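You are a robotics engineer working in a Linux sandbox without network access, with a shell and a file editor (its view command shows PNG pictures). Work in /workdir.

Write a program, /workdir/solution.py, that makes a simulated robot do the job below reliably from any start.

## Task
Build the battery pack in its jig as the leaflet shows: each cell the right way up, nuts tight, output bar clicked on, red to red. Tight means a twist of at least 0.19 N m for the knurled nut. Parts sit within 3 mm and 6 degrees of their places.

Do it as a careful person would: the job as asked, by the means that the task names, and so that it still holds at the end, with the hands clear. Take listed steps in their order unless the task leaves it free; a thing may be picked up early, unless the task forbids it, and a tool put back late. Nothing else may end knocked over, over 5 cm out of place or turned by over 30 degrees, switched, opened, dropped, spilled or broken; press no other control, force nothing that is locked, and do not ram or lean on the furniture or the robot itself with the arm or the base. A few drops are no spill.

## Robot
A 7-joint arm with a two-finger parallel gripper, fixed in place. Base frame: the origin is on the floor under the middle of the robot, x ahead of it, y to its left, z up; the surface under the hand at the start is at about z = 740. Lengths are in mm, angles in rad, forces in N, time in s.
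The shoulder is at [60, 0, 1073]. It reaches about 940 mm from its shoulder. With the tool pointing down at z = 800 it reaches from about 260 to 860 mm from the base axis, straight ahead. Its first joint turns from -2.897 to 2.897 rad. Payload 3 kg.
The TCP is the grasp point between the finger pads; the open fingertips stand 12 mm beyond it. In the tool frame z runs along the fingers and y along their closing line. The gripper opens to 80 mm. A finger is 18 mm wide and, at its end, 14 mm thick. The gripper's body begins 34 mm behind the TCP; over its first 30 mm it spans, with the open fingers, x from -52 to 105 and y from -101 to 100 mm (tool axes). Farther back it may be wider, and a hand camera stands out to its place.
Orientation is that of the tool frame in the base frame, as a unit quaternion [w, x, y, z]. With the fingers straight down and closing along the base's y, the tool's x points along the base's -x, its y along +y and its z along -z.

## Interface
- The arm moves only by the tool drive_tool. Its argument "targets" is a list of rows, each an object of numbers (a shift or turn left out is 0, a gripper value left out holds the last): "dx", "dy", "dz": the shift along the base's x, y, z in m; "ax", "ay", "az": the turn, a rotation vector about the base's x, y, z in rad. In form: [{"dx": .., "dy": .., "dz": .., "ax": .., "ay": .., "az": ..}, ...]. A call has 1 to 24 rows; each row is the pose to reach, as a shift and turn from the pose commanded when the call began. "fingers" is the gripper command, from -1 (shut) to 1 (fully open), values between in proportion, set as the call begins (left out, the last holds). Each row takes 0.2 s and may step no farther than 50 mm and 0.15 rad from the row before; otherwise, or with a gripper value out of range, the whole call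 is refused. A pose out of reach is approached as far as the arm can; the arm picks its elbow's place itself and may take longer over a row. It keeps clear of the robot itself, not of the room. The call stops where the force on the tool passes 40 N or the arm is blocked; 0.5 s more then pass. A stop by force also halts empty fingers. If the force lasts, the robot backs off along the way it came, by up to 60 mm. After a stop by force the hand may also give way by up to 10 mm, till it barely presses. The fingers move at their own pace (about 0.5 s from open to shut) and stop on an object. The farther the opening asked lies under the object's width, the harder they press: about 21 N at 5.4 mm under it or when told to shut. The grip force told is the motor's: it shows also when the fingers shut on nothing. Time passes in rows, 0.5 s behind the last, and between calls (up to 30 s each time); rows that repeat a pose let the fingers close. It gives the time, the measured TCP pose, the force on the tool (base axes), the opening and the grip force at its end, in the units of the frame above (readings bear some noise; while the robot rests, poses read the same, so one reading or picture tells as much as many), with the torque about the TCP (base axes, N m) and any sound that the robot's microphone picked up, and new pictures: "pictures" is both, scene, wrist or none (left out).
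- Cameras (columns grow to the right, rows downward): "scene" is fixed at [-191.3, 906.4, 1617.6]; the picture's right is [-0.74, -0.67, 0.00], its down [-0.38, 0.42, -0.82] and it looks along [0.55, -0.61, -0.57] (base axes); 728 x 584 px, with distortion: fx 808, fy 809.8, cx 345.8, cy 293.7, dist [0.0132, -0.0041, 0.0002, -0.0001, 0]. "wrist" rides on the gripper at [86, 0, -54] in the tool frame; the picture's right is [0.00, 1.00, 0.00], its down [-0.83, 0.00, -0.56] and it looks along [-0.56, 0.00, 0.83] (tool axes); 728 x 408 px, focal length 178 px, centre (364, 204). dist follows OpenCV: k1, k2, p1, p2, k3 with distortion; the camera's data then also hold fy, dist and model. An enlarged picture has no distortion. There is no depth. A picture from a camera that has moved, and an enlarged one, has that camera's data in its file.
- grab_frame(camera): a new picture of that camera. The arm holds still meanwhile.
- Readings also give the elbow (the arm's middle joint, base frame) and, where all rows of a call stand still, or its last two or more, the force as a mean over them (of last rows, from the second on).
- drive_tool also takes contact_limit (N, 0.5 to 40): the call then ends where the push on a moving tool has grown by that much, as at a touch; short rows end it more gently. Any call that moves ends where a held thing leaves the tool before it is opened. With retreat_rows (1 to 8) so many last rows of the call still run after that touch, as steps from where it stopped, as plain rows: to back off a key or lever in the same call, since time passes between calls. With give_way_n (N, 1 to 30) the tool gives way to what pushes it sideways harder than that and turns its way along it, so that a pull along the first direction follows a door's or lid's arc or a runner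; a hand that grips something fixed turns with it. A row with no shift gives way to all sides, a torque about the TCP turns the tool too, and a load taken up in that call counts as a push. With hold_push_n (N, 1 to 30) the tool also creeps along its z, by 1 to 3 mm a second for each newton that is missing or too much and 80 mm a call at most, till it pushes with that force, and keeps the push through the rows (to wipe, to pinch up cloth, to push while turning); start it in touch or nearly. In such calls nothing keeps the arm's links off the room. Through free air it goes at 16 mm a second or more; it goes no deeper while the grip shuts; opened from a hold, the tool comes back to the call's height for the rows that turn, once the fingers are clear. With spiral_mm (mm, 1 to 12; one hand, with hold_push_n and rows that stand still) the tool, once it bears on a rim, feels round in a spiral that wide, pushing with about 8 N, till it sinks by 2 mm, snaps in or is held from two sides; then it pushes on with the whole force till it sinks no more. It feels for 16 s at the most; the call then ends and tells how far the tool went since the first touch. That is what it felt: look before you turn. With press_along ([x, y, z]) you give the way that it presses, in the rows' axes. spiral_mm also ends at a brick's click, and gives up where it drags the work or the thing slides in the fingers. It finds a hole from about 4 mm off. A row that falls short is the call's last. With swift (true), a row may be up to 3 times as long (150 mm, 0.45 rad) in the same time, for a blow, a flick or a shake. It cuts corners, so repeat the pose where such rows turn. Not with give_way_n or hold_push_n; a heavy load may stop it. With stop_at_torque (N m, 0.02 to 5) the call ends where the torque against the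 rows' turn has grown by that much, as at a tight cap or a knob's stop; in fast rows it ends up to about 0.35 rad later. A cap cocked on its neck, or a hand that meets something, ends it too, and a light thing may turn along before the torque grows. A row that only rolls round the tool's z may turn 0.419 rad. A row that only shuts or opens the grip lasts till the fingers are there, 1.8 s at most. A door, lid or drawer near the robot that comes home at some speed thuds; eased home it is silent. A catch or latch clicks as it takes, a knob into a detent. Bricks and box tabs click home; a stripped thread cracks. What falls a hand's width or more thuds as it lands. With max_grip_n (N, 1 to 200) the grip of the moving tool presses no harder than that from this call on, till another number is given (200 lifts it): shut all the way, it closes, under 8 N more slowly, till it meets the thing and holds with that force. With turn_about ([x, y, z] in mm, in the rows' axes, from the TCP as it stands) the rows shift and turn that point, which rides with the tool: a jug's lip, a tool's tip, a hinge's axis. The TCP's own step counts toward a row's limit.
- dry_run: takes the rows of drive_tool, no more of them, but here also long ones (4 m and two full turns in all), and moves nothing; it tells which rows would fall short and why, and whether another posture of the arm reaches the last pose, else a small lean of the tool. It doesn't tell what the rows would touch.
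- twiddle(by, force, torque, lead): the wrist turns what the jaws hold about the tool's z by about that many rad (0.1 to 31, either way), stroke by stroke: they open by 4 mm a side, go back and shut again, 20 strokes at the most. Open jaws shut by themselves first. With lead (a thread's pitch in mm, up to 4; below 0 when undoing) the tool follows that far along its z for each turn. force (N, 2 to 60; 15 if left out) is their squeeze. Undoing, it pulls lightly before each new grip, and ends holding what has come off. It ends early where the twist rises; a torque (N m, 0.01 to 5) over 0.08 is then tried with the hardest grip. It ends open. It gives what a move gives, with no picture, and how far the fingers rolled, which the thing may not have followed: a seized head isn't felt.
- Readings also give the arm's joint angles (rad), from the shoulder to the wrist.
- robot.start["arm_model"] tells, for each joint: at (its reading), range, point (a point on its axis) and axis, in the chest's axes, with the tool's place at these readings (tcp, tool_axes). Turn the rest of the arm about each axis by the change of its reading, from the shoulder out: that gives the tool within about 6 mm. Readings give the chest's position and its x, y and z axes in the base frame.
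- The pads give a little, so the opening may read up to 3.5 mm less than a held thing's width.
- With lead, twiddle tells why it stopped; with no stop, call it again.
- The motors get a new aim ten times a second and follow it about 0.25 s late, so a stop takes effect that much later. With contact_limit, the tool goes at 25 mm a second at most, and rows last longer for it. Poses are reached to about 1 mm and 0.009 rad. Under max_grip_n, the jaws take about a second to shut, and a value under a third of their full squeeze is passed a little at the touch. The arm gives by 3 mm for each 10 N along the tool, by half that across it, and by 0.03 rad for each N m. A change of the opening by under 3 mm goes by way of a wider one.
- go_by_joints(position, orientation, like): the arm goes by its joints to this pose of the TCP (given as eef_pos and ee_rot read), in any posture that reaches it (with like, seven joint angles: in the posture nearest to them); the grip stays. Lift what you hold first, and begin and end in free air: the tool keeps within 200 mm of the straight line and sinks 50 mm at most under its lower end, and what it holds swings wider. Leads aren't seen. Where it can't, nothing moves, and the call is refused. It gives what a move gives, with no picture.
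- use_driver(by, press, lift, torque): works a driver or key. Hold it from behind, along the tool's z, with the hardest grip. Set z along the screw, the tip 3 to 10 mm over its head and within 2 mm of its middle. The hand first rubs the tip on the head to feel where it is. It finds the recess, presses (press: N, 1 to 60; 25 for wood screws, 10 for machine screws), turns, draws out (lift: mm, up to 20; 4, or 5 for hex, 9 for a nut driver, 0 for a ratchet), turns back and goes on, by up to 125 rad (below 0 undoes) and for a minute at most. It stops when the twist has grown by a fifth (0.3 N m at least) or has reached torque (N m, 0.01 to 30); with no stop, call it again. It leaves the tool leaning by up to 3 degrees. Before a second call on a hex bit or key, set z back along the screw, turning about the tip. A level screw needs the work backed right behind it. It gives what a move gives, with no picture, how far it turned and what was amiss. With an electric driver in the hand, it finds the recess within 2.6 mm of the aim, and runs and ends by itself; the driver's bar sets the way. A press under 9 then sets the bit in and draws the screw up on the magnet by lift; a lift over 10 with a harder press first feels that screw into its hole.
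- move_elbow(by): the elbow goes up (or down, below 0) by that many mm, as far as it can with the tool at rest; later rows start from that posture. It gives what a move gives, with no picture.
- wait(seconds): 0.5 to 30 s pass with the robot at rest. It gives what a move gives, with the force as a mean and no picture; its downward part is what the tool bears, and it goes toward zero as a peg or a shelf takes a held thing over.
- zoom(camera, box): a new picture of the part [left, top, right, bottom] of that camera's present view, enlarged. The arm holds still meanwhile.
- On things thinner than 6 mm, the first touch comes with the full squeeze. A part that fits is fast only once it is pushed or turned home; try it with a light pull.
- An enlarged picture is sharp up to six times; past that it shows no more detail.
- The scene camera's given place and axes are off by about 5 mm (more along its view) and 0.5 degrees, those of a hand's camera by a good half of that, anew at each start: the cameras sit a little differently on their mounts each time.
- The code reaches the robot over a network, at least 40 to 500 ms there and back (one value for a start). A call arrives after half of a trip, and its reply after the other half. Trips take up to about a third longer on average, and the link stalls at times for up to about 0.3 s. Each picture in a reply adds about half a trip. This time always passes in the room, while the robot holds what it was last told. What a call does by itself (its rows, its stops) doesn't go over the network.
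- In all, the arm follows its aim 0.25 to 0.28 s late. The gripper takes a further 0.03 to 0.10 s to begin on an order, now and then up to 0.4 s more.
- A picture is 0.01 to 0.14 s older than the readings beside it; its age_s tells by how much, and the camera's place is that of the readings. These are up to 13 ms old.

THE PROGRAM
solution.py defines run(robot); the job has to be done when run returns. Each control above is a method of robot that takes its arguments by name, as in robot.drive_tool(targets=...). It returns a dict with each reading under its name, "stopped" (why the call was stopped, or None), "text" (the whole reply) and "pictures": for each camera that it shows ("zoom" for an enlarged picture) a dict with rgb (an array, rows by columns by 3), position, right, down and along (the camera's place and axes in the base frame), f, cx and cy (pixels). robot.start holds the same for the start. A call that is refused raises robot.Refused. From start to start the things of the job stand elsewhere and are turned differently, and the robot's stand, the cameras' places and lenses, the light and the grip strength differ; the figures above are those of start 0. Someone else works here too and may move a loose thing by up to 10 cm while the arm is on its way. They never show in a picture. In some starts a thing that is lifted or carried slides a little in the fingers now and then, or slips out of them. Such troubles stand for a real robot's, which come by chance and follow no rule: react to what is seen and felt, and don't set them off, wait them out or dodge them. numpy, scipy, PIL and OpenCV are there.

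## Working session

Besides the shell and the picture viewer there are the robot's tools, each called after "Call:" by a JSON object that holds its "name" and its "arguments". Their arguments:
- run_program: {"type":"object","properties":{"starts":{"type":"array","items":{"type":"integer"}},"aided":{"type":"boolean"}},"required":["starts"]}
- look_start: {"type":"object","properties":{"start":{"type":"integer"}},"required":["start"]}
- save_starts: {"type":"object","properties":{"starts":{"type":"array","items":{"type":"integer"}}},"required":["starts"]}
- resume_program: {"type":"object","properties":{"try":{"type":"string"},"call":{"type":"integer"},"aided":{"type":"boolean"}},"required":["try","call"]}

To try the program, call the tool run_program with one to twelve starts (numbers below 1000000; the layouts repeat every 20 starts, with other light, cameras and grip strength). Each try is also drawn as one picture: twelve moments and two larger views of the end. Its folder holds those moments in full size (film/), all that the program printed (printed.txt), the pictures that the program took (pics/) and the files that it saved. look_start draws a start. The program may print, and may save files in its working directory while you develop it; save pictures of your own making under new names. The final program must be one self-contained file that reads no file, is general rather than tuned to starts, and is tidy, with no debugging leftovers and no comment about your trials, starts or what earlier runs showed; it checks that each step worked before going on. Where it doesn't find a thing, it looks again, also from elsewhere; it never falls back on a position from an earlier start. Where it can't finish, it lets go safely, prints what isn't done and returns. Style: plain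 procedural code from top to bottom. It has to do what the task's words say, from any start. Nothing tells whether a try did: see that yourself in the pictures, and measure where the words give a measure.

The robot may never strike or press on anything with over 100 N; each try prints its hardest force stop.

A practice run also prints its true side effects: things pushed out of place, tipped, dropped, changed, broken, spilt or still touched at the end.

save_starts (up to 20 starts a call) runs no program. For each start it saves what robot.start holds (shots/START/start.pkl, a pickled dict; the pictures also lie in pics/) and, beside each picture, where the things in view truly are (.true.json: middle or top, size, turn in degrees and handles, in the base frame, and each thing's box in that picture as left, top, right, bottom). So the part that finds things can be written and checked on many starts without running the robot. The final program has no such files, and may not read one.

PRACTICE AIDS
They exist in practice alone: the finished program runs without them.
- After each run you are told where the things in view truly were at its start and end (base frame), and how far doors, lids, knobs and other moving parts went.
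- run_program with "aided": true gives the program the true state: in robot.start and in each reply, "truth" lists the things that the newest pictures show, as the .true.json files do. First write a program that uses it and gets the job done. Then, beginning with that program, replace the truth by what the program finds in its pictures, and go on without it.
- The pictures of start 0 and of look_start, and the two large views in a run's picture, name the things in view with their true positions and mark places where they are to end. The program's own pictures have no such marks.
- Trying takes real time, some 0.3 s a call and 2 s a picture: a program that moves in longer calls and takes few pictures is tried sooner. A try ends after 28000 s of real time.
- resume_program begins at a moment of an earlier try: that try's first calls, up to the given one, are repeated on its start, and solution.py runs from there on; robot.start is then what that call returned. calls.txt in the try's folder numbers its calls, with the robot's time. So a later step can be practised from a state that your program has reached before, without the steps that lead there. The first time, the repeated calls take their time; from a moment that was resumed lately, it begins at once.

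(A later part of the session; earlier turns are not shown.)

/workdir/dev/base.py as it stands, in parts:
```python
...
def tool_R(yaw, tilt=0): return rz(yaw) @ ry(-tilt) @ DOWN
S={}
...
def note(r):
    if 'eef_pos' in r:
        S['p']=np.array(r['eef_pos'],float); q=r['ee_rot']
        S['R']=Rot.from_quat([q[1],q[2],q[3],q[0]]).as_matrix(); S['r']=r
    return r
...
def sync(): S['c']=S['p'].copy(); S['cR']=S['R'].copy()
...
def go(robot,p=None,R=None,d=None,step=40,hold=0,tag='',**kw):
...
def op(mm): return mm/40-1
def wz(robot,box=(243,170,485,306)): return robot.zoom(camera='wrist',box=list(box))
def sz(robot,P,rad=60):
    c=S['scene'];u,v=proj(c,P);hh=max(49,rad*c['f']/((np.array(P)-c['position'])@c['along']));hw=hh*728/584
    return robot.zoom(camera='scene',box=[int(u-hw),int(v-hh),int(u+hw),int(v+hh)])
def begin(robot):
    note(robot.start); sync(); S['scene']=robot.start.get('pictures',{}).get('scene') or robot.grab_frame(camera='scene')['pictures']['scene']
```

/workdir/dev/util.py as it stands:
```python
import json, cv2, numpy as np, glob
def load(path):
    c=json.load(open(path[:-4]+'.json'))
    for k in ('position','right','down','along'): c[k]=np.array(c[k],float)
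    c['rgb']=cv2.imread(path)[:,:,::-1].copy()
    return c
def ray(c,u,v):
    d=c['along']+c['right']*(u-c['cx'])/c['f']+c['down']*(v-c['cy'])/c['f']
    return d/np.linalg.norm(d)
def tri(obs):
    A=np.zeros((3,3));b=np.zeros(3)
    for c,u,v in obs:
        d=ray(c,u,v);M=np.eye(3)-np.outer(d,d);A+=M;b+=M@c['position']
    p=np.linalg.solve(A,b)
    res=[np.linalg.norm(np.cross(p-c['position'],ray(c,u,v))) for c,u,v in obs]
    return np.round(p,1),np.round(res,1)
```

View /workdir/start0/pics/000_scene.png

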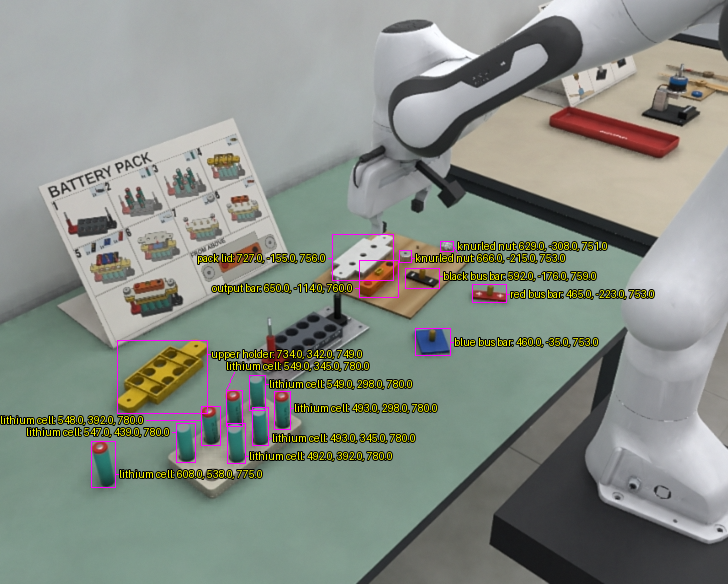

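```bash
cd /workdir; ls runs/007_start0/pics runs/003_start0/pics runs/004_start0/pics| head -120; python3 dev/mont.py dev/m1.png 3 0.7 $(for k in 0 1 2 3; do ls runs/007_start$k/pics/*zoom*.png; done); cat dev/mont.py; cat shots/1/pics/000_scene.true.json | head -c 1500
```

```text
runs/003_start0/pics:
000_scene.json
000_scene.png
000_wrist.json
000_wrist.png
003_wrist.json
003_wrist.png
004_zoom.json
004_zoom.png
006_wrist.json
006_wrist.png
007_scene.json
007_scene.png
008_zoom.json
008_zoom.png
011_wrist.json
011_wrist.png
012_zoom.json
012_zoom.png
014_wrist.json
014_wrist.png
016_scene.json
016_scene.png
017_zoom.json
017_zoom.png
020_wrist.json
020_wrist.png
021_zoom.json
021_zoom.png
024_wrist.json
024_wrist.png
025_scene.json
025_scene.png
026_zoom.json
026_zoom.png
029_wrist.json
029_wrist.png
030_zoom.json
030_zoom.png
033_wrist.json
033_wrist.png
034_scene.json
034_scene.png
035_zoom.json
035_zoom.png
038_wrist.json
038_wrist.png
039_zoom.json
039_zoom.png
042_wrist.json
042_wrist.png
043_scene.json
043_scene.png
044_zoom.json
044_zoom.png
047_wrist.json
047_wrist.png
048_zoom.json
048_zoom.png
051_wrist.json
051_wrist.png
052_scene.json
052_scene.png
053_zoom.json
053_zoom.png
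056_wrist.json
056_wrist.png
057_zoom.json
057_zoom.png
060_wrist.json
060_wrist.png
061_scene.json
061_scene.png
062_zoom.json
062_zoom.png
065_wrist.json
065_wrist.png
066_zoom.json
066_zoom.png
069_wrist.json
069_wrist.png
070_scene.json
070_scene.png
071_zoom.json
071_zoom.png

runs/004_start0/pics:
000_scene.json
000_scene.png
000_wrist.json
000_wrist.png
003_zoom.json
003_zoom.png
007_zoom.json
007_zoom.png
010_zoom.json
010_zoom.png
014_zoom.json
014_zoom.png
018_zoom.json
018_zoom.png
021_zoom.json
021_zoom.png
025_zoom.json
025_zoom.png
028_zoom.json
028_zoom.png
033_zoom.json
033_zoom.png
036_zoom.json
036_zoom.png
040_zoom.json
040_zoom.png
043_zoom.json
043_zoom.png
047_zoom.json
047_zoom.png
050_zoom.json
050_zoom.png
054_zoom.json
import sys, cv2, numpy as np
def mont(files, out, cols, scale=1.0, crop=None, labels=None):
    ims=[]
    for i,f in enumerate(files):
        im=cv2.imread(f) if isinstance(f,str) else f
        if crop: im=im[crop[1]:crop[3],crop[0]:crop[2]]
        im=cv2.resize(im,None,fx=scale,fy=scale,interpolation=cv2.INTER_AREA if scale<1 else cv2.INTER_CUBIC)
        lab = labels[i] if labels else (f.split('/')[-1] if isinstance(f,str) else str(i))
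        cv2.putText(im,str(lab),(4,16),0,0.5,(0,255,255),1)
        ims.append(im)
    h=max(i.shape[0] for i in ims); w=max(i.shape[1] for i in ims)
    rows=(len(ims)+cols-1)//cols
    M=np.zeros((rows*h,cols*w,3),np.uint8)
    for k,i in enumerate(ims):
        M[k//cols*h:k//cols*h+i.shape[0],k%cols*w:k%cols*w+i.shape[1]]=i
    cv2.imwrite(out,M)
if __name__=='__main__':
    mont(sys.argv[4:],sys.argv[1],int(sys.argv[2]),float(sys.argv[3]))
{"time_s": 0.0, "things": [{"name": "lithium cell", "centre": [525.0, 381.0, 775.0], "size": [21.0, 21.0, 70.0], "yaw": 167.0, "tilt": 0, "foot_top_z": [740.0, 810.0], "box": [189, 214, 210, 236]}, {"name": "lithium cell", "centre": [707.0, 315.0, 780.0], "size": [21.0, 21.0, 70.0], "yaw": -87.0, "tilt": 0, "foot_top_z": [745.0, 815.0], "box": [282, 158, 296, 182]}, {"name": "lithium cell", "centre": [649.0, 359.0, 780.0], "size": [21.0, 21.0, 70.0], "yaw": -87.0, "tilt": 180, "foot_top_z": [745.0, 815.0], "box": [242, 168, 258, 191]}, {"name": "lithium cell", "centre": [703.0, 409.0, 780.0], "size": [21.0, 21.0, 70.0], "yaw": -87.0, "tilt": 180, "foot_top_z": [745.0, 815.0], "box": [240, 131, 256, 155]}, {"name": "lithium cell", "centre": [582.0, 110.0, 775.0], "size": [21.0, 21.0, 70.0], "yaw": 140.0, "tilt": 0, "foot_top_z": [740.0, 810.0], "box": [329, 279, 342, 298]}, {"name": "lithium cell", "centre": [705.0, 362.0, 780.0], "size": [21.0, 21.0, 70.0], "yaw": -87.0, "tilt": 0, "foot_top_z": [745.0, 815.0], "box": [261, 145, 276, 168]}, {"name": "lithium cell", "centre": [651.0, 312.0, 780.0], "size": [21.0, 21.0, 70.0], "yaw": -87.0, "tilt": 180, "foot_top_z": [745.0, 815.0], "box": [263, 182, 279, 204]}, {"name": "lithium cell", "centre": [710.0, 268.0, 780.0], "size": [21.0, 21.0, 70.0], "yaw": -87.0, "tilt": 180, "foot_top_z":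 [745.0, 815.0], "box": [303, 172, 316, 194]}, {"name": "upper holder", "centre": [822.0, 149.0, 749.0], "size": [192.0, 72.0, 18.0], "yaw": -10
```

View /workdir/dev/m1.png

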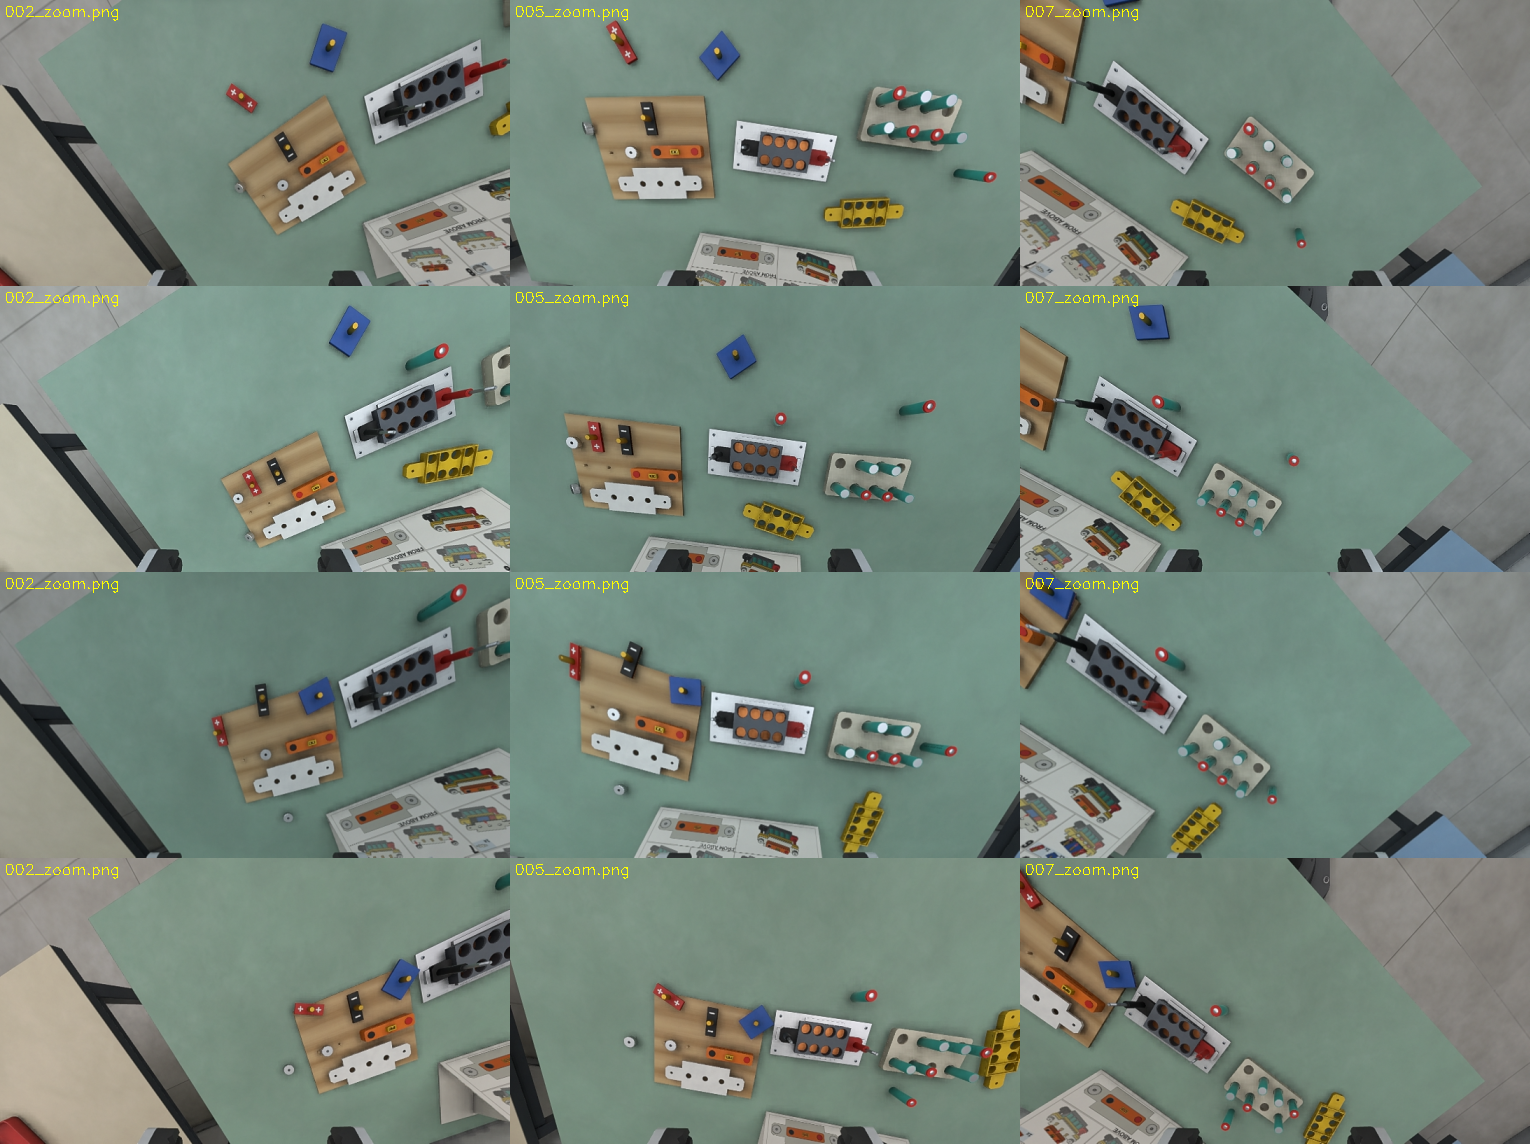

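```bash
cd /workdir; tail -12 runs/006_start0/calls.txt; ls runs/006_start0; tail -30 runs/006_start0/printed.txt | cut -c1-220; python3 - <<'E'
import json
for t in json.load(open('shots/0/pics/000_scene.true.json'))['things']: print({k:v for k,v in t.items() if k!='box'})
E
ls pics; ls runs/002_start0/pics
```

```text
82 124.2 s drive_tool
83 125.5 s drive_tool
84 127.4 s drive_tool
85 129.1 s drive_tool
86 130.9 s drive_tool
87 131.1 s zoom
88 131.3 s zoom
89 132.5 s drive_tool
90 133.5 s drive_tool
91 136.6 s drive_tool
92 136.8 s zoom
93 137.0 s zoom
calls.txt
film
film.png
pics
printed.txt
solution.py
 t 89.6 p [549.4 436.7 835.9] err [ 2.4 -2.3  0.9] [ 3. -0.  0.] F [-0.1, -1.0, -0.5] T [-0.04, 0.02, 0.04] gap 39.5 0.1 
down t 91.3 p [550.2 438.2 809.7] err [ 3.2 -0.8 -0.3] [ 3. -0.  0.] F [0.2, -0.6, 0.2] T [0.01, 0.02, 0.0] gap 39.5 0.0 
shut t 92.4 p [550.1 438.  809.7] err [ 3.1 -1.  -0.3] [1. 1. 0.] F [-1.3, -0.6, 0.9] T [0.01, 0.04, -0.01] gap 20.6 21.1 mean force: [-0.29, -0.19, 0.05]
lift t 93.7 p [550.9 436.9 927.9] err [ 3.9 -2.1  2.9] [1. 1. 0.] F [0.6, 0.0, -1.6] T [0.0, 0.01, 0.01] gap 20.6 21.2 
 t 96.8 p [597.3 130.4 926.8] err [-1.9 -3.3  1.8] [-6.  3. -3.] F [0.3, 0.0, -1.3] T [0.02, 0.0, 0.03] gap 20.6 20.3 
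above t 99.2 p [598.3 133.  841.4] err [-0.9 -0.7  1.4] [0. 0. 0.] F [-0.2, 0.5, -0.7] T [-0.01, 0.0, 0.0] gap 20.6 20.9 mean force: [0.18, -0.11, -0.8]
insert t 101.0 p [598.5 132.5 831.2] err [-0.7 -1.2 26.2] [0. 0. 0.] F [-0.9, 0.4, 0.3] T [-0.02, 0.03, -0.02] gap 20.6 21.1 stopped in row 5: the force on the tool changed by as much as was asked; the commanded pose now
open t 102.0 p [598.  133.4 831.1] err [-0.5  0.9 -0.1] [0. 0. 0.] F [-0.7, -0.2, 0.6] T [0.01, 0.0, -0.02] gap 27.7 0.9 mean force: [0.09, 0.14, -0.12]
 t 103.1 p [599.9 135.4 900.9] err [0.7 1.7 0.9] [0. 0. 0.] F [0.7, 0.1, -0.2] T [0.0, 0.0, 0.02] gap 27.7 0.1 
 t 105.0 p [493.6 346.1 900.4] err [0.6 1.1 0.4] [-4. -1. -1.] F [0.6, 0.4, 0.1] T [0.0, 0.04, 0.03] gap 39.5 0.0 
 t 106.2 p [493.3 345.4 834.7] err [ 0.3  0.4 -0.3] [0. 0. 0.] F [-0.2, 0.4, 0.5] T [0.01, 0.0, 0.0] gap 39.5 0.0 
down t 107.9 p [493.9 347.2 810.2] err [0.9 2.2 0.2] [0. 0. 0.] F [0.4, 0.0, -0.3] T [-0.03, 0.0, 0.0] gap 39.5 0.0 
shut t 109.0 p [493.8 347.2 810.5] err [0.8 2.2 0.5] [0. 0. 0.] F [-0.6, -1.4, 0.4] T [0.0, 0.01, -0.01] gap 20.6 21.1 mean force: [-0.31, -0.15, 0.13]
lift t 110.4 p [494.1 344.1 925.8] err [ 1.1 -0.9  0.8] [0. 0. 0.] F [1.1, 0.2, -0.3] T [0.03, 0.01, 0.0] gap 20.6 21.0 
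 t 112.7 p [641.1  79.2 925.1] err [-0.1 -0.5  0.1] [0. 0. 0.] F [-0.4, 0.2, -1.0] T [-0.02, -0.03, -0.02] gap 20.6 21.3 
above t 114.3 p [641.5  78.9 839.1] err [ 0.3 -0.8 -0.9] [0. 0. 0.] F [0.2, 0.9, -1.1] T [0.01, 0.0, -0.01] gap 20.6 20.9 mean force: [0.27, 0.17, -0.84]
insert t 116.0 p [642.   79.8 832.2] err [ 0.8  0.1 27.2] [-3.  0.  0.] F [-0.6, 0.5, 0.7] T [0.01, 0.04, 0.0] gap 20.6 20.5 stopped in row 5: the force on the tool changed by as much as was asked; the commanded pose now
open t 117.1 p [641.4  80.7 832.3] err [-0.6  0.9  0.1] [0. 0. 0.] F [-1.3, -0.2, 0.0] T [0.0, 0.01, -0.02] gap 27.8 0.1 mean force: [0.02, -0.22, 0.21]
 t 118.2 p [638.8  79.1 899.7] err [-2.4 -0.6 -0.3] [0. 0. 0.] F [0.0, -0.5, 0.2] T [-0.01, 0.0, 0.0] gap 27.8 0.1 
 t 120.1 p [548.9 300.6 896.6] err [-0.1  2.6 -3.4] [-6.  0. -1.] F [0.3, -0.3, 0.4] T [0.01, 0.09, 0.0] gap 39.5 0.1 
 t 121.4 p [547.2 301.9 832.9] err [-1.8  3.9 -2.1] [-3.  0.  0.] F [-0.7, -0.7, -0.5] T [0.02, -0.03, 0.0] gap 39.5 0.1 
down t 123.0 p [548.  301.9 806.7] err [-1.   3.9 -3.3] [-3.  0.  0.] F [-0.2, -0.9, 0.5] T [0.0, 0.01, 0.0] gap 39.5 0.1 
shut t 124.2 p [548.  301.8 806.8] err [-1.   3.8 -3.2] [-3.  0.  0.] F [1.3, -0.5, 0.2] T [-0.02, -0.04, 0.02] gap 20.6 20.7 mean force: [0.31, 0.01, 0.25]
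lift t 125.5 p [551.2 302.  921. ] err [ 2.2  4.  -4. ] [-1.  1. -1.] F [-0.3, -0.3, -1.1] T [0.0, 0.02, 0.03] gap 20.6 21.0 
 t 127.4 p [598.6  80.9 921.2] err [-0.6  1.2 -3.8] [0. 0. 0.] F [0.1, -0.2, -0.1] T [0.0, -0.01, 0.02] gap 20.6 20.7 
above t 129.1 p [601.3  80.1 840.3] err [2.1 0.4 0.3] [-3.  0.  0.] F [-0.5, -1.0, -1.0] T [-0.01, 0.03, 0.02] gap 20.6 21.0 mean force: [0.28, -0.18, -0.55]
insert t 130.9 p [599.9  80.5 828.7] err [ 0.7  0.8 23.7] [-3.  0.  0.] F [-0.2, 0.1, 0.1] T [0.02, 0.0, -0.01] gap 20.6 21.4 stopped in row 6: the force on the tool changed by as much as was asked; the commanded pose no
open t 132.5 p [599.9  80.5 828.7] err [0. 0. 0.] [0. 0. 0.] F [0.2, 0.4, 0.9] T [-0.03, 0.01, 0.01] gap 27.7 0.1 mean force: [-0.22, -0.1, 0.18]
 t 133.5 p [597.7  78.6 901.2] err [-1.5 -1.1  1.2] [0. 0. 0.] F [-0.6, 0.9, -0.2] T [-0.02, 0.03, -0.02] gap 27.7 0.0 
 t 136.6 p [599.7 119.2 931. ] err [-0.3 -0.8  1. ] [-2. -4. -6.] F [0.0, 0.6, -0.2] T [-0.02, 0.0, 0.02] gap 27.7 0.1 
{'name': 'lithium cell', 'centre': [608.0, 538.0, 775.0], 'size': [21.0, 21.0, 70.0], 'yaw': 73.0, 'tilt': 0, 'foot_top_z': [740.0, 810.0]}
{'name': 'lithium cell', 'centre': [549.0, 345.0, 780.0], 'size': [21.0, 21.0, 70.0], 'yaw': -89.0, 'tilt': 0, 'foot_top_z': [745.0, 815.0]}
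{'name': 'lithium cell', 'centre': [492.0, 392.0, 780.0], 'size': [21.0, 21.0, 70.0], 'yaw': -89.0, 'tilt': 180, 'foot_top_z': [745.0, 815.0]}
{'name': 'lithium cell', 'centre': [547.0, 439.0, 780.0], 'size': [21.0, 21.0, 70.0], 'yaw': -89.0, 'tilt': 180, 'foot_top_z': [745.0, 815.0]}
{'name': 'lithium cell', 'centre': [493.0, 298.0, 780.0], 'size': [21.0, 21.0, 70.0], 'yaw': -89.0, 'tilt': 0, 'foot_top_z': [745.0, 815.0]}
{'name': 'lithium cell', 'centre': [548.0, 392.0, 780.0], 'size': [21.0, 21.0, 70.0], 'yaw': -89.0, 'tilt': 0, 'foot_top_z': [745.0, 815.0]}
{'name': 'lithium cell', 'centre': [493.0, 345.0, 780.0], 'size': [21.0, 21.0, 70.0], 'yaw': -89.0, 'tilt': 180, 'foot_top_z': [745.0, 815.0]}
{'name': 'lithium cell', 'centre': [549.0, 298.0, 780.0], 'size': [21.0, 21.0, 70.0], 'yaw': -89.0, 'tilt': 180, 'foot_top_z': [745.0, 815.0]}
{'name': 'upper holder', 'centre': [734.0, 342.0, 749.0], 'size': [192.0, 72.0, 18.0], 'yaw': -79.0, 'tilt': 0, 'foot_top_z': [740.0, 758.0]}
{'name': 'red bus bar', 'centre': [465.0, -223.0, 753.0], 'size': [24.0, 64.0, 27.0], 'yaw': -58.0, 'tilt': 0, 'foot_top_z': [740.0, 767.0]}
{'name': 'blue bus bar', 'centre': [460.0, -35.0, 753.0], 'size': [50.0, 64.0, 27.0], 'yaw': -131.0, 'tilt': 0, 'foot_top_z': [740.0, 767.0]}
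{'name': 'black bus bar', 'centre': [592.0, -176.0, 759.0], 'size': [24.0, 64.0, 27.0], 'yaw': -81.0, 'tilt': 0, 'foot_top_z': [746.0, 773.0]}
{'name': 'pack lid', 'centre': [727.0, -155.0, 756.0], 'size': [192.0, 72.0, 5.0], 'yaw': -81.0, 'tilt': 0, 'foot_top_z': [754.0, 759.0]}
{'name': 'knurled nut', 'centre': [666.0, -215.0, 753.0], 'size': [25.0, 25.0, 15.0], 'yaw': -81.0, 'tilt': 0, 'foot_top_z': [746.0, 761.0]}
{'name': 'knurled nut', 'centre': [629.0, -308.0, 751.0], 'size': [25.0, 25.0, 15.0], 'yaw': 20.0, 'tilt': 38, 'foot_top_z': [736.0, 766.0]}
{'name': 'output bar', 'centre': [650.0, -114.0, 760.0], 'size': [108.0, 26.0, 29.0], 'yaw': -81.0, 'tilt': 0, 'foot_top_z': [746.0, 775.0]}
000_scene.json
000_scene.png
000_wrist.json
000_wrist.png
001_zoom.json
001_zoom.png
002_zoom.json
002_zoom.png
003_zoom.json
003_zoom.png
004_zoom.json
004_zoom.png
005_zoom.json
005_zoom.png
006_zoom.json
006_zoom.png
007_zoom.json
007_zoom.png
008_zoom.json
008_zoom.png
009_zoom.json
009_zoom.png
010_zoom.json
010_zoom.png
```

View /workdir/runs/002_start0/pics/001_zoom.png

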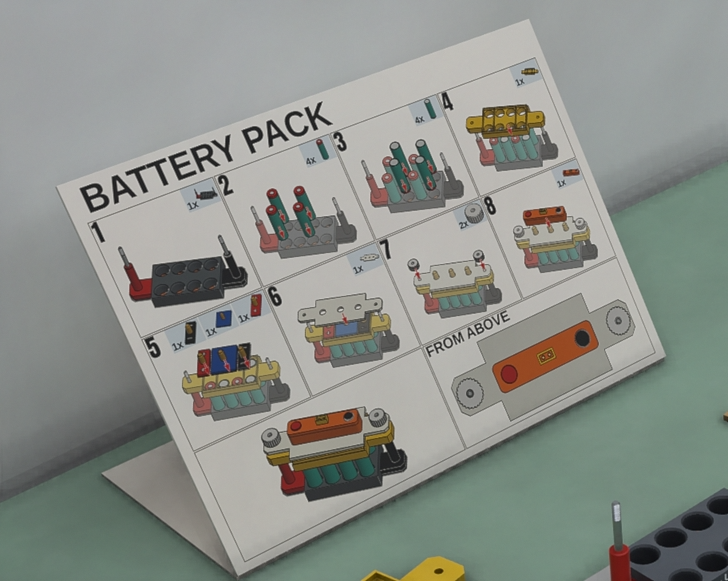

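View /workdir/runs/006_start0/film.png

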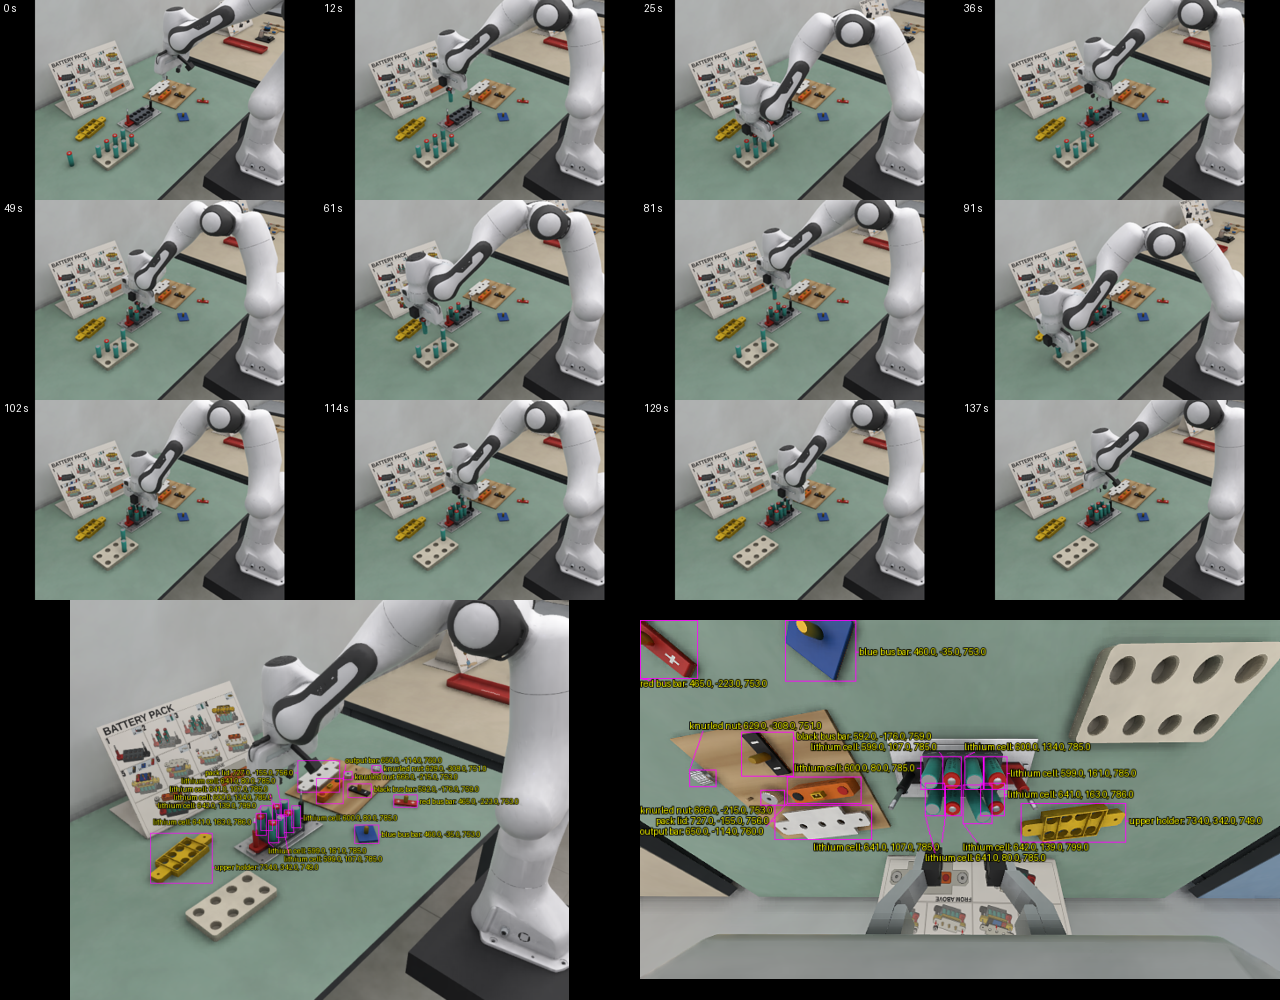

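```bash
cd /workdir; tail -32 runs/006_start0/solution.py; cat dev/cal2.py | head -80
```

```text
    r=note(robot.drive_tool(targets=t,**kw)); rep(tag,r)
    if r['stopped'] or 'hold_push_n' in kw or 'give_way_n' in kw: sync()
    return r
def op(mm): return mm/40-1
def wz(robot,box=(243,170,485,306)): return robot.zoom(camera='wrist',box=list(box))
def sz(robot,P,rad=60):
    c=S['scene'];u,v=proj(c,P);hh=max(49,rad*c['f']/((np.array(P)-c['position'])@c['along']));hw=hh*728/584
    return robot.zoom(camera='scene',box=[int(u-hw),int(v-hh),int(u+hw),int(v+hh)])
def begin(robot):
    note(robot.start); sync(); S['scene']=robot.start.get('pictures',{}).get('scene') or robot.grab_frame(camera='scene')['pictures']['scene']
def run(robot):
    begin(robot)
    R=tool_R(np.pi/2)
    cells=[(608,538,810),(549,345,815),(493,298,815),(548,392,815),(492,392,815),(547,439,815),(493,345,815),(549,298,815)]
    holes=[(40.5,21),(40.5,-21),(-13.5,21),(-13.5,-21),(13.5,21),(13.5,-21),(-40.5,21),(-40.5,-21)]
    for k,(c,h) in enumerate(zip(cells,holes)):
        c=np.array(c,float)
        go(robot,[c[0],c[1],900],R,fingers=op(40))
        go(robot,c+[0,0,20],hold=1)
        if k==0: sz(robot,S['p']); wz(robot)
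        go(robot,c+[0,0,-5],contact_limit=5,tag='down')
        go(robot,fingers=-1,tag='shut')
        go(robot,[c[0],c[1],925],tag='lift')
        if k in (0,4): sz(robot,S['p']-[0,0,20]); wz(robot)
        H=np.array([620.2+h[1],120.2+h[0],0])
        go(robot,H+[0,0,925])
        go(robot,H+[0,0,840],hold=2,tag='above')
        go(robot,H+[0,0,805],contact_limit=6,step=3,tag='insert')
        if k in (0,7): sz(robot,S['p']-[0,0,20]); wz(robot)
        go(robot,fingers=op(28),tag='open')
        go(robot,H+[0,0,900])
    go(robot,[600,120,930],tool_R(0)); wz(robot,(243,120,485,256));sz(robot,[620,120,800])
import sys; sys.path.insert(0,'dev')
from util import *; from eng import *
from mont import mont
np.set_printoptions(precision=2,suppress=True,linewidth=200)
x=np.load('dev/cal1.npy');D=pose(x[:3],x[3:6]/1000)
def L(n):
    c=load(f'runs/004_start0/pics/{n:03d}_zoom.png');T=camT(c)@D
    c['position']=T[:3,3];c['right'],c['down'],c['along']=T[:3,:3].T;return c
def do(name,ns,model,p0,d0,names,solids,free=None,tiltfree=False):
    V=[L(n) for n in ns];C=[np.linalg.inv(camT(c)) for c in V]
    def fun(x,i):
        T=C[i]@pose(x[:3],(0,0,np.radians(x[3])))
        return model(x[4:],np.linalg.inv(T)[:3,3]),T
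    x=np.r_[p0,d0].astype(float)
    x=gfit(fun,x,V,[10,8,6],free=range(4),solids=solids,prior=lambda z:(z[3:4]-p0[3])*0.01)
    x=gfit(fun,x,V,[8,6,5,4,3],solids=solids,draw=f'dev/f_{name}.png',prior=lambda z:(z[3:]-np.r_[p0[3],d0])*0.05)
    print(name,x[:4],{n:round(v,2) for n,v in zip(names.split(),x[4:].tolist())})
def ears(a,b,e,w,c): return [(-a,-b),(a,-b),(a,-w),(e-c,-w),(e,-w+c),(e,w-c),(e-c,w),(a,w),(a,b),(-a,b),(-a,w),(c-e,w),(-e,w-c),(-e,c-w),(c-e,-w),(-a,-w)]
def lid(d,eye):
    a,b,e,w,c,hx,hr,sx,sr,t=d
    return np.vstack([poly(ears(a,b,e,w,c),0,6),poly(ears(a,b,e,w,c),-t,6)]+[ring(i*hx,0,0,hr) for i in(-1,0,1)]+[ring(i*sx,0,0,sr,12) for i in(-1,1)])
do('lid',(33,36,40),lid,[727,-155,759,-81],[57,36,96,18,6,40.5,7,82,3.3,4],'a b e w c hx hr sx sr t',[prism(rect(57,36),-4,0),prism(rect(96,18),-4,0)])
def upper(d,eye):
    a,b,e,w,c,ze,hr,zf,sx,sr,ra,rb,ia,ib,rx,rw,zb=d
    Ls=[poly(rect(ra,rb),0,10),poly(rect(ia,ib),0,10),poly(ears(a,b,e,w,c),zb,6)]
    for s in(-1,1):
        pts=[(s*a,-w),(s*(e-c),-w),(s*e,c-w),(s*e,w-c),(s*(e-c),w),(s*a,w)]
        Ls+=[seg((*pts[i],ze),(*pts[i+1],ze),6) for i in range(5)]+[ring(s*sx,0,ze,sr,12)]
        Ls+=[seg((s*rx+k*rw,-30,0),(s*rx+k*rw,30,0),10) for k in(-1,1)]
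    Ls+=[ring(i*27,j*42,zf,hr) for i in(-1.5,-.5,.5,1.5) for j in(-.5,.5)]
    return np.vstack(Ls)
us=[prism(rect(57,36),-18,-6),prism(rect(96,18),-18,-6)]+[prism(rect(57,1.2,0,s*34),-6,0) for s in(-1,1)]+[prism(rect(1.2,35,s,0),-6,0) for s in(-55,-27,27,55)]
do('upper',(21,25,28),upper,[734,342,758,-79],[57,36,96,18,6,-5,11,-5,82,3.3,56,35,54,33,27,1,-18],'a b e w c ze hr zf sx sr ra rb ia ib rx rw zb',us)
def out(d,eye):
    a,b,dx,dr,dz,ca,cb,cz,zb=d
    return np.vstack([seg((-48,s*b,z),(48,s*b,z),16) for s in(-1,1) for z in (0,zb)]+[seg((s*a,-7,z),(s*a,7,z),6) for s in(-1,1) for z in (0,zb)]+[ring(s*dx,0,dz,dr) for s in(-1,1)]+[poly(rect(ca,cb),cz,5)])
do('out',(43,47,50),out,[650,-114,768,-81],[54,13,40.5,8,1,8,4.3,7,-22],'a b dx dr dz ca cb cz zb',[prism(rect(54,13),-22,0),prism(rect(8,4.3),0,7)])
def bar(d,eye):
    a,b,zb,pr,tr,tz=d
    return np.vstack([poly(rect(a,b),0,10),poly(rect(a,b),zb,10),rod(0,0,pr,3,tz-3,eye),ring(0,0,tz,tr)])
nm='a b zb pr tr tz'
do('black',(54,57,61),bar,[592,-176,751,-81],[12,32,-5,6,4.5,22],nm,[prism(rect(12,32),-5,0),cyl(0,0,6,0,22)])
do('red',(89,96),bar,[465,-223,745,-58],[12,32,-5,6,4.5,22],nm,[prism(rect(12,32),-5,0),cyl(0,0,6,0,22)])
do('blue',(99,103,106),bar,[460,-35,745,-131],[25,32,-5,6,4.5,22],nm,[prism(rect(25,32),-5,0),cyl(0,0,6,0,22)])
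def nut(d,eye):
    r,hr,R,zb=d
    return np.vstack([ring(0,0,0,r,36),ring(0,0,0,hr,16),rod(0,0,R,zb+2,-2,eye),ring(0,0,zb,R,36)])
do('nut',(64,68,71),nut,[666,-215,761,0],[11.5,3.2,12.3,-12],'r hr R zb',[cyl(0,0,12,-12,-1)])
def cell(d,eye):
    r,hr,R=d
    return np.vstack([ring(0,0,0,r,36),ring(0,0,0,hr,24),rod(0,0,R,-40,-3,eye)])
do('cellm',(110,113,117),cell,[493,345,815,0],[10.3,9,10.5],'r hr R',None)
do('cellp',(110,113,117),cell,[549,345,815,0],[10.3,4.5,10.5],'r hr R',None)
import cv2
mont([cv2.imread(f'dev/f_{n}.png')[:408] for n in 'lid upper out black nut cellm'.split()],'dev/m1.png',1,0.9)
```

```bash
cd /workdir; cat >> dev/base.py <<'E'
def truth(robot,name,near=None,cam='wrist'):
    r=robot.grab_frame(camera=cam); ts=[t for t in r['truth'] if name in t['name']]
    if not ts and cam=='wrist': return truth(robot,name,near,'scene')
    near=S['p'] if near is None else near
    return min(ts,key=lambda t:np.linalg.norm(np.array(t['centre'])-near))
def settle(robot,p,R=None,tol=0.6,n=5,tag='settle'):
    R=S['cR'] if R is None else R; p=np.array(p,float)
    go(robot,p,R,hold=1,tag=tag)
    for k in range(n):
        e=p-S['p']; w=Rot.from_matrix(R@S['R'].T).as_rotvec()
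        if np.linalg.norm(e[:2])<tol and np.linalg.norm(w)<0.006: break
        go(robot,S['c']+e*0.8,Rot.from_rotvec(w*0.8).as_matrix()@S['cR'],hold=1,tag=tag+str(k))
E
cat dev/base.py > solution.py; cat >> solution.py <<'E'
def run(robot):
    begin(robot)
    R=tool_R(np.pi/2)
    cells=[(608,538,810),(549,345,815),(493,298,815),(548,392,815),(492,392,815),(547,439,815),(493,345,815),(549,298,815)]
    holes=[(40.5,21),(40.5,-21),(-13.5,21),(-13.5,-21),(13.5,21),(13.5,-21),(-40.5,21),(-40.5,-21)]
    for k,(c,h) in enumerate(zip(cells,holes)):
        c=np.array(c,float)
        go(robot,[c[0],c[1],900],R,fingers=op(40))
        settle(robot,c+[0,0,20],R,tol=1)
        go(robot,d=[0,0,-26],contact_limit=5,tag='down')
        go(robot,fingers=-1,tag='shut')
        off=c-S['p']; off[0]=0; off[2]=0
        go(robot,[c[0],c[1],925],R,tag='lift')
        H=np.array([620.2+h[1],120.2+h[0],0])-off
        go(robot,H+[0,0,925])
        settle(robot,H+[0,0,838],R,tag='above')
        go(robot,d=[0,0,-33],contact_limit=10,step=3,tag='insert')
        go(robot,fingers=op(28),tag='open')
        go(robot,d=[0,0,85])
    go(robot,[600,120,930],tool_R(0)); wz(robot,(243,120,485,256));sz(robot,[620,120,800])
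E
```

```text
(no output)
```

Call:
{"name": "run_program", "arguments": {"starts": [0], "aided": true}}

```text
start 0: the program ran to its end; ended at 163 s after 108 calls; force stops 0; side effects: none; picture: runs/008_start0/film.png
truly, at the start (base frame, mm): lithium cell middle [608.0, 538.0, 775.0], turned 73.0 degrees; lithium cell middle [549.0, 345.0, 780.0], turned -89.0 degrees; lithium cell middle [492.0, 392.0, 780.0], turned -89.0 degrees; lithium cell middle [547.0, 439.0, 780.0], turned -89.0 degrees; lithium cell middle [493.0, 298.0, 780.0], turned -89.0 degrees; lithium cell middle [548.0, 392.0, 780.0], turned -89.0 degrees; lithium cell middle [493.0, 345.0, 780.0], turned -89.0 degrees; lithium cell middle [549.0, 298.0, 780.0], turned -89.0 degrees; upper holder middle [734.0, 342.0, 749.0], turned -79.0 degrees; red bus bar middle [465.0, -223.0, 753.0], turned -58.0 degrees; blue bus bar middle [460.0, -35.0, 753.0], turned -131.0 degrees; black bus bar middle [592.0, -176.0, 759.0], turned -81.0 degrees; pack lid middle [727.0, -155.0, 756.0], turned -81.0 degrees; knurled nut middle [666.0, -215.0, 753.0], turned -81.0 degrees; knurled nut middle [629.0, -308.0, 751.0], turned 20.0 degrees; output bar middle [650.0, -114.0, 760.0], turned -81.0 degrees
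truly, at the end (base frame, mm): lithium cell middle [641.0, 161.0, 785.0], turned 74.0 degrees; lithium cell middle [599.0, 161.0, 785.0], turned -89.0 degrees; lithium cell middle [641.0, 134.0, 785.0], turned -89.0 degrees; lithium cell middle [599.0, 134.0, 785.0], turned -89.0 degrees; lithium cell middle [641.0, 107.0, 785.0], turned -90.0 degrees; lithium cell middle [599.0, 106.0, 785.0], turned -89.0 degrees; lithium cell middle [641.0, 79.0, 785.0], turned -89.0 degrees; lithium cell middle [600.0, 80.0, 785.0], turned -89.0 degrees; upper holder middle [734.0, 342.0, 749.0], turned -79.0 degrees; red bus bar middle [465.0, -223.0, 753.0], turned -58.0 degrees; blue bus bar middle [460.0, -35.0, 753.0], turned -131.0 degrees; black bus bar middle [592.0, -176.0, 759.0], turned -81.0 degrees; pack lid middle [727.0, -155.0, 756.0], turned -81.0 degrees; knurled nut middle [666.0, -215.0, 753.0], turned -81.0 degrees; knurled nut middle [629.0, -308.0, 751.0], turned 20.0 degrees; output bar middle [650.0, -114.0, 760.0], turned -81.0 degrees
] gap 20.6 21.1 
above t 135.8 p [641.3  80.6 838.2] err [0.1 0.1 0.2] [-1. -1.  0.] F [1.0, 0.3, -0.6] T [0.02, -0.01, 0.01] gap 20.6 21.0 
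insert t 138.7 p [640.7  80.4 814.2] err [-0.5 -0.1  9.2] [-3.  0.  0.] F [-0.3, 0.3, 2.1] T [0.03, -0.01, -0.01] gap 20.6 20.9 stopped in row 11: the force on the tool changed by as much as was asked; the commanded pose now lies on the row's line, as far along as the tool got
open t 139.7 p [640.7  80.4 814.1] err [ 0.   0.  -0.1] [0. 0. 0.] F [0.2, 0.0, -0.3] T [0.02, 0.0, 0.02] gap 27.5 0.0 mean force: [0.11, 0.23, -0.06]
 t 141.0 p [640.7  81.3 895.6] err [ 0.   0.9 -3.6] [0. 0. 0.] F [0.7, -0.8, 0.0] T [0.04, 0.0, 0.05] gap 27.5 0.1 
 t 142.9 p [549.2 302.3 899.8] err [ 0.2  4.3 -0.2] [-6. -3. -1.] F [0.3, 0.0, -0.1] T [0.05, 0.0, 0.02] gap 39.8 0.0 
settle t 144.2 p [548.3 299.9 832.9] err [-0.7  1.9 -2.1] [-3.  0.  0.] F [-0.3, -0.6, -0.2] T [0.01, -0.03, -0.04] gap 39.8 0.0 
settle0 t 145.2 p [548.3 297.6 835.8] err [-1.3  1.1 -0.9] [-4. -1. -0.] F [-0.2, 0.1, -0.7] T [0.0, 0.02, 0.05] gap 39.8 0.1 
down t 146.9 p [548.5 296.8 810.5] err [-1.1  0.3 -0.2] [-4. -1. -0.] F [1.1, -0.8, -0.5] T [0.03, 0.0, 0.03] gap 39.8 0.1 
shut t 148.0 p [548.4 296.8 810.7] err [-1.2  0.3  0. ] [-4. -1. -0.] F [0.0, 0.2, -0.3] T [0.03, 0.01, -0.01] gap 20.4 20.9 mean force: [-0.05, 0.14, 0.41]
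lift t 149.3 p [547.2 299.4 924.9] err [-1.8  1.4 -0.1] [-1.  1.  0.] F [0.1, -0.8, -1.0] T [0.0, 0.0, 0.01] gap 20.4 20.6 
 t 151.2 p [597.7  80.2 928.2] err [-1.5  1.7  3.2] [-0. -3.  0.] F [0.0, 0.2, -0.2] T [-0.04, 0.0, 0.0] gap 20.4 21.6 
above t 152.7 p [597.6  79.6 837.6] err [-1.6  1.1 -0.4] [-1. -1.  0.] F [0.1, 0.1, -1.0] T [-0.01, 0.0, 0.01] gap 20.4 21.1 
above0 t 153.8 p [599.5  78.1 838.5] err [-1.   0.5  0.2] [-3. -3.  0.] F [0.4, 0.0, -1.3] T [0.04, 0.02, 0.03] gap 20.4 21.2 
insert t 156.5 p [599.9  78.  815.2] err [-0.6  0.4  9.9] [-3. -3.  0.] F [0.4, -0.1, 1.5] T [0.02, 0.0, 0.0] gap 20.4 20.5 stopped in row 10: the force on the tool changed by as much as was asked; the commanded pose now lies on the row's line, as far along as the tool got
open t 157.6 p [600.   78.1 815.2] err [0.1 0.1 0. ] [0. 0. 0.] F [0.2, 0.7, 0.7] T [-0.02, -0.02, 0.0] gap 27.8 0.1 mean force: [0.31, -0.18, -0.37]
 t 158.9 p [600.2  77.4 900.4] err [ 0.3 -0.6  0.2] [0. 0. 0.] F [0.4, 0.1, 0.2] T [-0.03, 0.0, 0.02] gap 27.8 0.1 
 t 161.9 p [599.4 119.4 931.6] err [-0.6 -0.6  1.6] [-4. -4.  0.] F [0.0, 0.1, -0.1] T [0.01, 0.0, -0.01] gap 27.8 0.1
```

```bash
cd /workdir; cat dev/base.py > solution.py; cat >> solution.py <<'E'
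def run(robot):
    note(robot.start); sync(); S['scene']=robot.grab_frame(camera='scene')['pictures']['scene']
    yaw=np.radians(-79+90)
    R=tool_R(yaw+np.pi/2)   # closing across the body
    go(robot,[734,342,930],R,fingers=1)
    settle(robot,[734,342,785],R,tol=0.7)
    wz(robot,(121,68,607,340))
    go(robot,d=[0,0,-27],contact_limit=5,tag='down')
    go(robot,fingers=-1,tag='shut')
    print(truth(robot,'upper'))
    go(robot,[734,342,900],R,tag='lift')
    t=truth(robot,'upper'); print(t, S['p']); wz(robot,(121,68,607,340))
    R=tool_R(np.pi/2)
    go(robot,[620.2,120.2,900],R)
    settle(robot,[620.2,120.2,875],R)
    t=truth(robot,'upper'); print(t, S['p']); wz(robot,(121,68,607,340)); sz(robot,[620,120,840],80)
    off=np.array(t['centre'])-S['p']; off[2]=0
    settle(robot,np.array([620.2,120.2,868])-off,R)
    go(robot,d=[0,0,-60],contact_limit=10,step=3,tag='insert')
    t=truth(robot,'upper'); print(t, S['p']); wz(robot,(121,68,607,340)); sz(robot,[620,120,820],80)
    go(robot,fingers=1,tag='open')
    go(robot,d=[0,0,85])
    t=truth(robot,'upper'); print(t, S['p']); wz(robot,(121,68,607,340)); sz(robot,[620,120,820],80)
E
```

```text
(no output)
```

Call:
{"name": "resume_program", "arguments": {"try": "008_start0", "call": 108, "aided": true}}

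```text
start 0: the program ran to its end; ended at 193 s after 32 calls; force stops 0; side effects: none; picture: runs/009_start0/film.png
truly, at the start (base frame, mm): lithium cell middle [608.0, 538.0, 775.0], turned 73.0 degrees; lithium cell middle [549.0, 345.0, 780.0], turned -89.0 degrees; lithium cell middle [492.0, 392.0, 780.0], turned -89.0 degrees; lithium cell middle [547.0, 439.0, 780.0], turned -89.0 degrees; lithium cell middle [493.0, 298.0, 780.0], turned -89.0 degrees; lithium cell middle [548.0, 392.0, 780.0], turned -89.0 degrees; lithium cell middle [493.0, 345.0, 780.0], turned -89.0 degrees; lithium cell middle [549.0, 298.0, 780.0], turned -89.0 degrees; upper holder middle [734.0, 342.0, 749.0], turned -79.0 degrees; red bus bar middle [465.0, -223.0, 753.0], turned -58.0 degrees; blue bus bar middle [460.0, -35.0, 753.0], turned -131.0 degrees; black bus bar middle [592.0, -176.0, 759.0], turned -81.0 degrees; pack lid middle [727.0, -155.0, 756.0], turned -81.0 degrees; knurled nut middle [666.0, -215.0, 753.0], turned -81.0 degrees; knurled nut middle [629.0, -308.0, 751.0], turned 20.0 degrees; output bar middle [650.0, -114.0, 760.0], turned -81.0 degrees
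truly, at the end (base frame, mm): lithium cell middle [641.0, 161.0, 785.0], turned 73.0 degrees; lithium cell middle [598.0, 161.0, 785.0], turned -90.0 degrees; lithium cell middle [641.0, 134.0, 785.0], turned -90.0 degrees; lithium cell middle [598.0, 134.0, 785.0], turned -89.0 degrees; lithium cell middle [641.0, 107.0, 785.0], turned -90.0 degrees; lithium cell middle [598.0, 107.0, 785.0], turned -90.0 degrees; lithium cell middle [640.0, 79.0, 785.0], turned -89.0 degrees; lithium cell middle [599.0, 80.0, 785.0], turned -90.0 degrees; upper holder middle [619.0, 120.0, 815.0], turned -90.0 degrees; red bus bar middle [465.0, -223.0, 753.0], turned -58.0 degrees; blue bus bar middle [460.0, -35.0, 753.0], turned -131.0 degrees; black bus bar middle [592.0, -176.0, 759.0], turned -81.0 degrees; pack lid middle [727.0, -155.0, 756.0], turned -81.0 degrees; knurled nut middle [666.0, -215.0, 753.0], turned -81.0 degrees; knurled nut middle [629.0, -308.0, 751.0], turned 20.0 degrees; output bar middle [650.0, -114.0, 760.0], turned -81.0 degrees
172.1 p [733.2 341.8 785.1] err [ 1.   0.2 -1.5] [ 1. -2.  3.] F [0.3, -0.2, 0.9] T [0.03, -0.02, -0.01] gap 80.0 0.1 
down t 174.1 p [734.1 341.  758.9] err [ 1.9 -0.6 -0.7] [ 1. -2.  3.] F [-0.6, -0.8, 0.2] T [-0.02, -0.05, 0.02] gap 80.0 0.0 
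shut t 175.7 p [734.2 340.9 759.3] err [ 2.  -0.7 -0.3] [-0. -0.  3.] F [0.0, 0.2, 0.0] T [0.05, 0.06, 0.01] gap 71.8 21.2 mean force: [0.11, 0.06, 0.24]
{'name': 'upper holder', 'centre': [734.0, 342.0, 749.0], 'size': [192.0, 72.0, 18.0], 'yaw': -79.0, 'tilt': 0, 'foot_top_z': [740.0, 759.0]}
lift t 177.4 p [734.7 343.2 894.8] err [ 0.7  1.2 -5.2] [-1. -4.  2.] F [0.2, 0.2, -2.0] T [-0.02, -0.03, 0.02] gap 71.8 20.6 
{'name': 'upper holder', 'centre': [735.0, 344.0, 885.0], 'size': [192.0, 72.0, 18.0], 'yaw': -79.0, 'tilt': 1, 'foot_top_z': [875.0, 895.0]} [734.7 343.2 894.8]
 t 180.1 p [622.3 123.  898.9] err [ 2.1  2.8 -1.1] [-4. -4. -3.] F [-0.7, -0.3, -2.1] T [-0.02, 0.0, 0.03] gap 71.8 20.6 
settle t 181.2 p [623.4 122.1 874.2] err [ 3.2  1.9 -0.8] [-3. -6. -3.] F [1.7, 0.6, -1.7] T [0.01, 0.04, 0.03] gap 71.8 20.7 
settle0 t 182.3 p [620.6 120.5 874.6] err [ 3.   1.8 -1. ] [ 1. -2. -5.] F [-0.1, 0.1, -1.1] T [-0.02, 0.0, -0.04] gap 71.8 21.4 
{'name': 'upper holder', 'centre': [621.0, 121.0, 865.0], 'size': [192.0, 72.0, 18.0], 'yaw': -90.0, 'tilt': 0, 'foot_top_z': [855.0, 874.0]} [620.6 120.5 874.6]
settle t 184.1 p [622.5 120.8 866.4] err [ 2.7  1.1 -1.6] [-3. -3. -3.] F [-0.2, 0.8, -0.8] T [0.0, 0.01, -0.01] gap 71.8 20.7 
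settle0 t 185.2 p [620.1 119.7 867.8] err [ 2.5  0.9 -1.5] [-5. -5. -5.] F [-0.8, 0.8, -1.1] T [-0.01, -0.03, -0.01] gap 71.8 21.2 
insert t 189.4 p [619.4 118.9 825.1] err [ 1.8  0.1 15.8] [-1. -1. -1.] F [0.4, -0.8, 1.0] T [0.13, 0.0, -0.03] gap 71.8 21.2 stopped in row 17: the force on the tool changed by as much as was asked; the commanded pose now lies on the row's line, as far along as the tool got
{'name': 'upper holder', 'centre': [619.0, 120.0, 815.0], 'size': [192.0, 72.0, 18.0], 'yaw': -90.0, 'tilt': 1, 'foot_top_z': [806.0, 825.0]} [619.4 118.9 825.1]
open t 191.1 p [618.5 118.3 825.2] err [-0.9 -0.6  0.1] [0. 0. 0.] F [-0.5, 0.3, -0.6] T [-0.02, 0.0, -0.02] gap 80.0 0.0 mean force: [0.0, 0.34, 0.16]
 t 192.4 p [618.9 120.9 911.6] err [-0.5  2.   1.5] [0. 0. 0.] F [0.9, 0.9, 0.7] T [0.0, 0.02, 0.04] gap 80.0 0.1 
{'name': 'upper holder', 'centre': [619.0, 120.0, 815.0], 'size': [192.0, 72.0, 18.0], 'yaw': -90.0, 'tilt': 0, 'foot_top_z': [806.0, 824.0]} [618.9 120.9 911.6]
```

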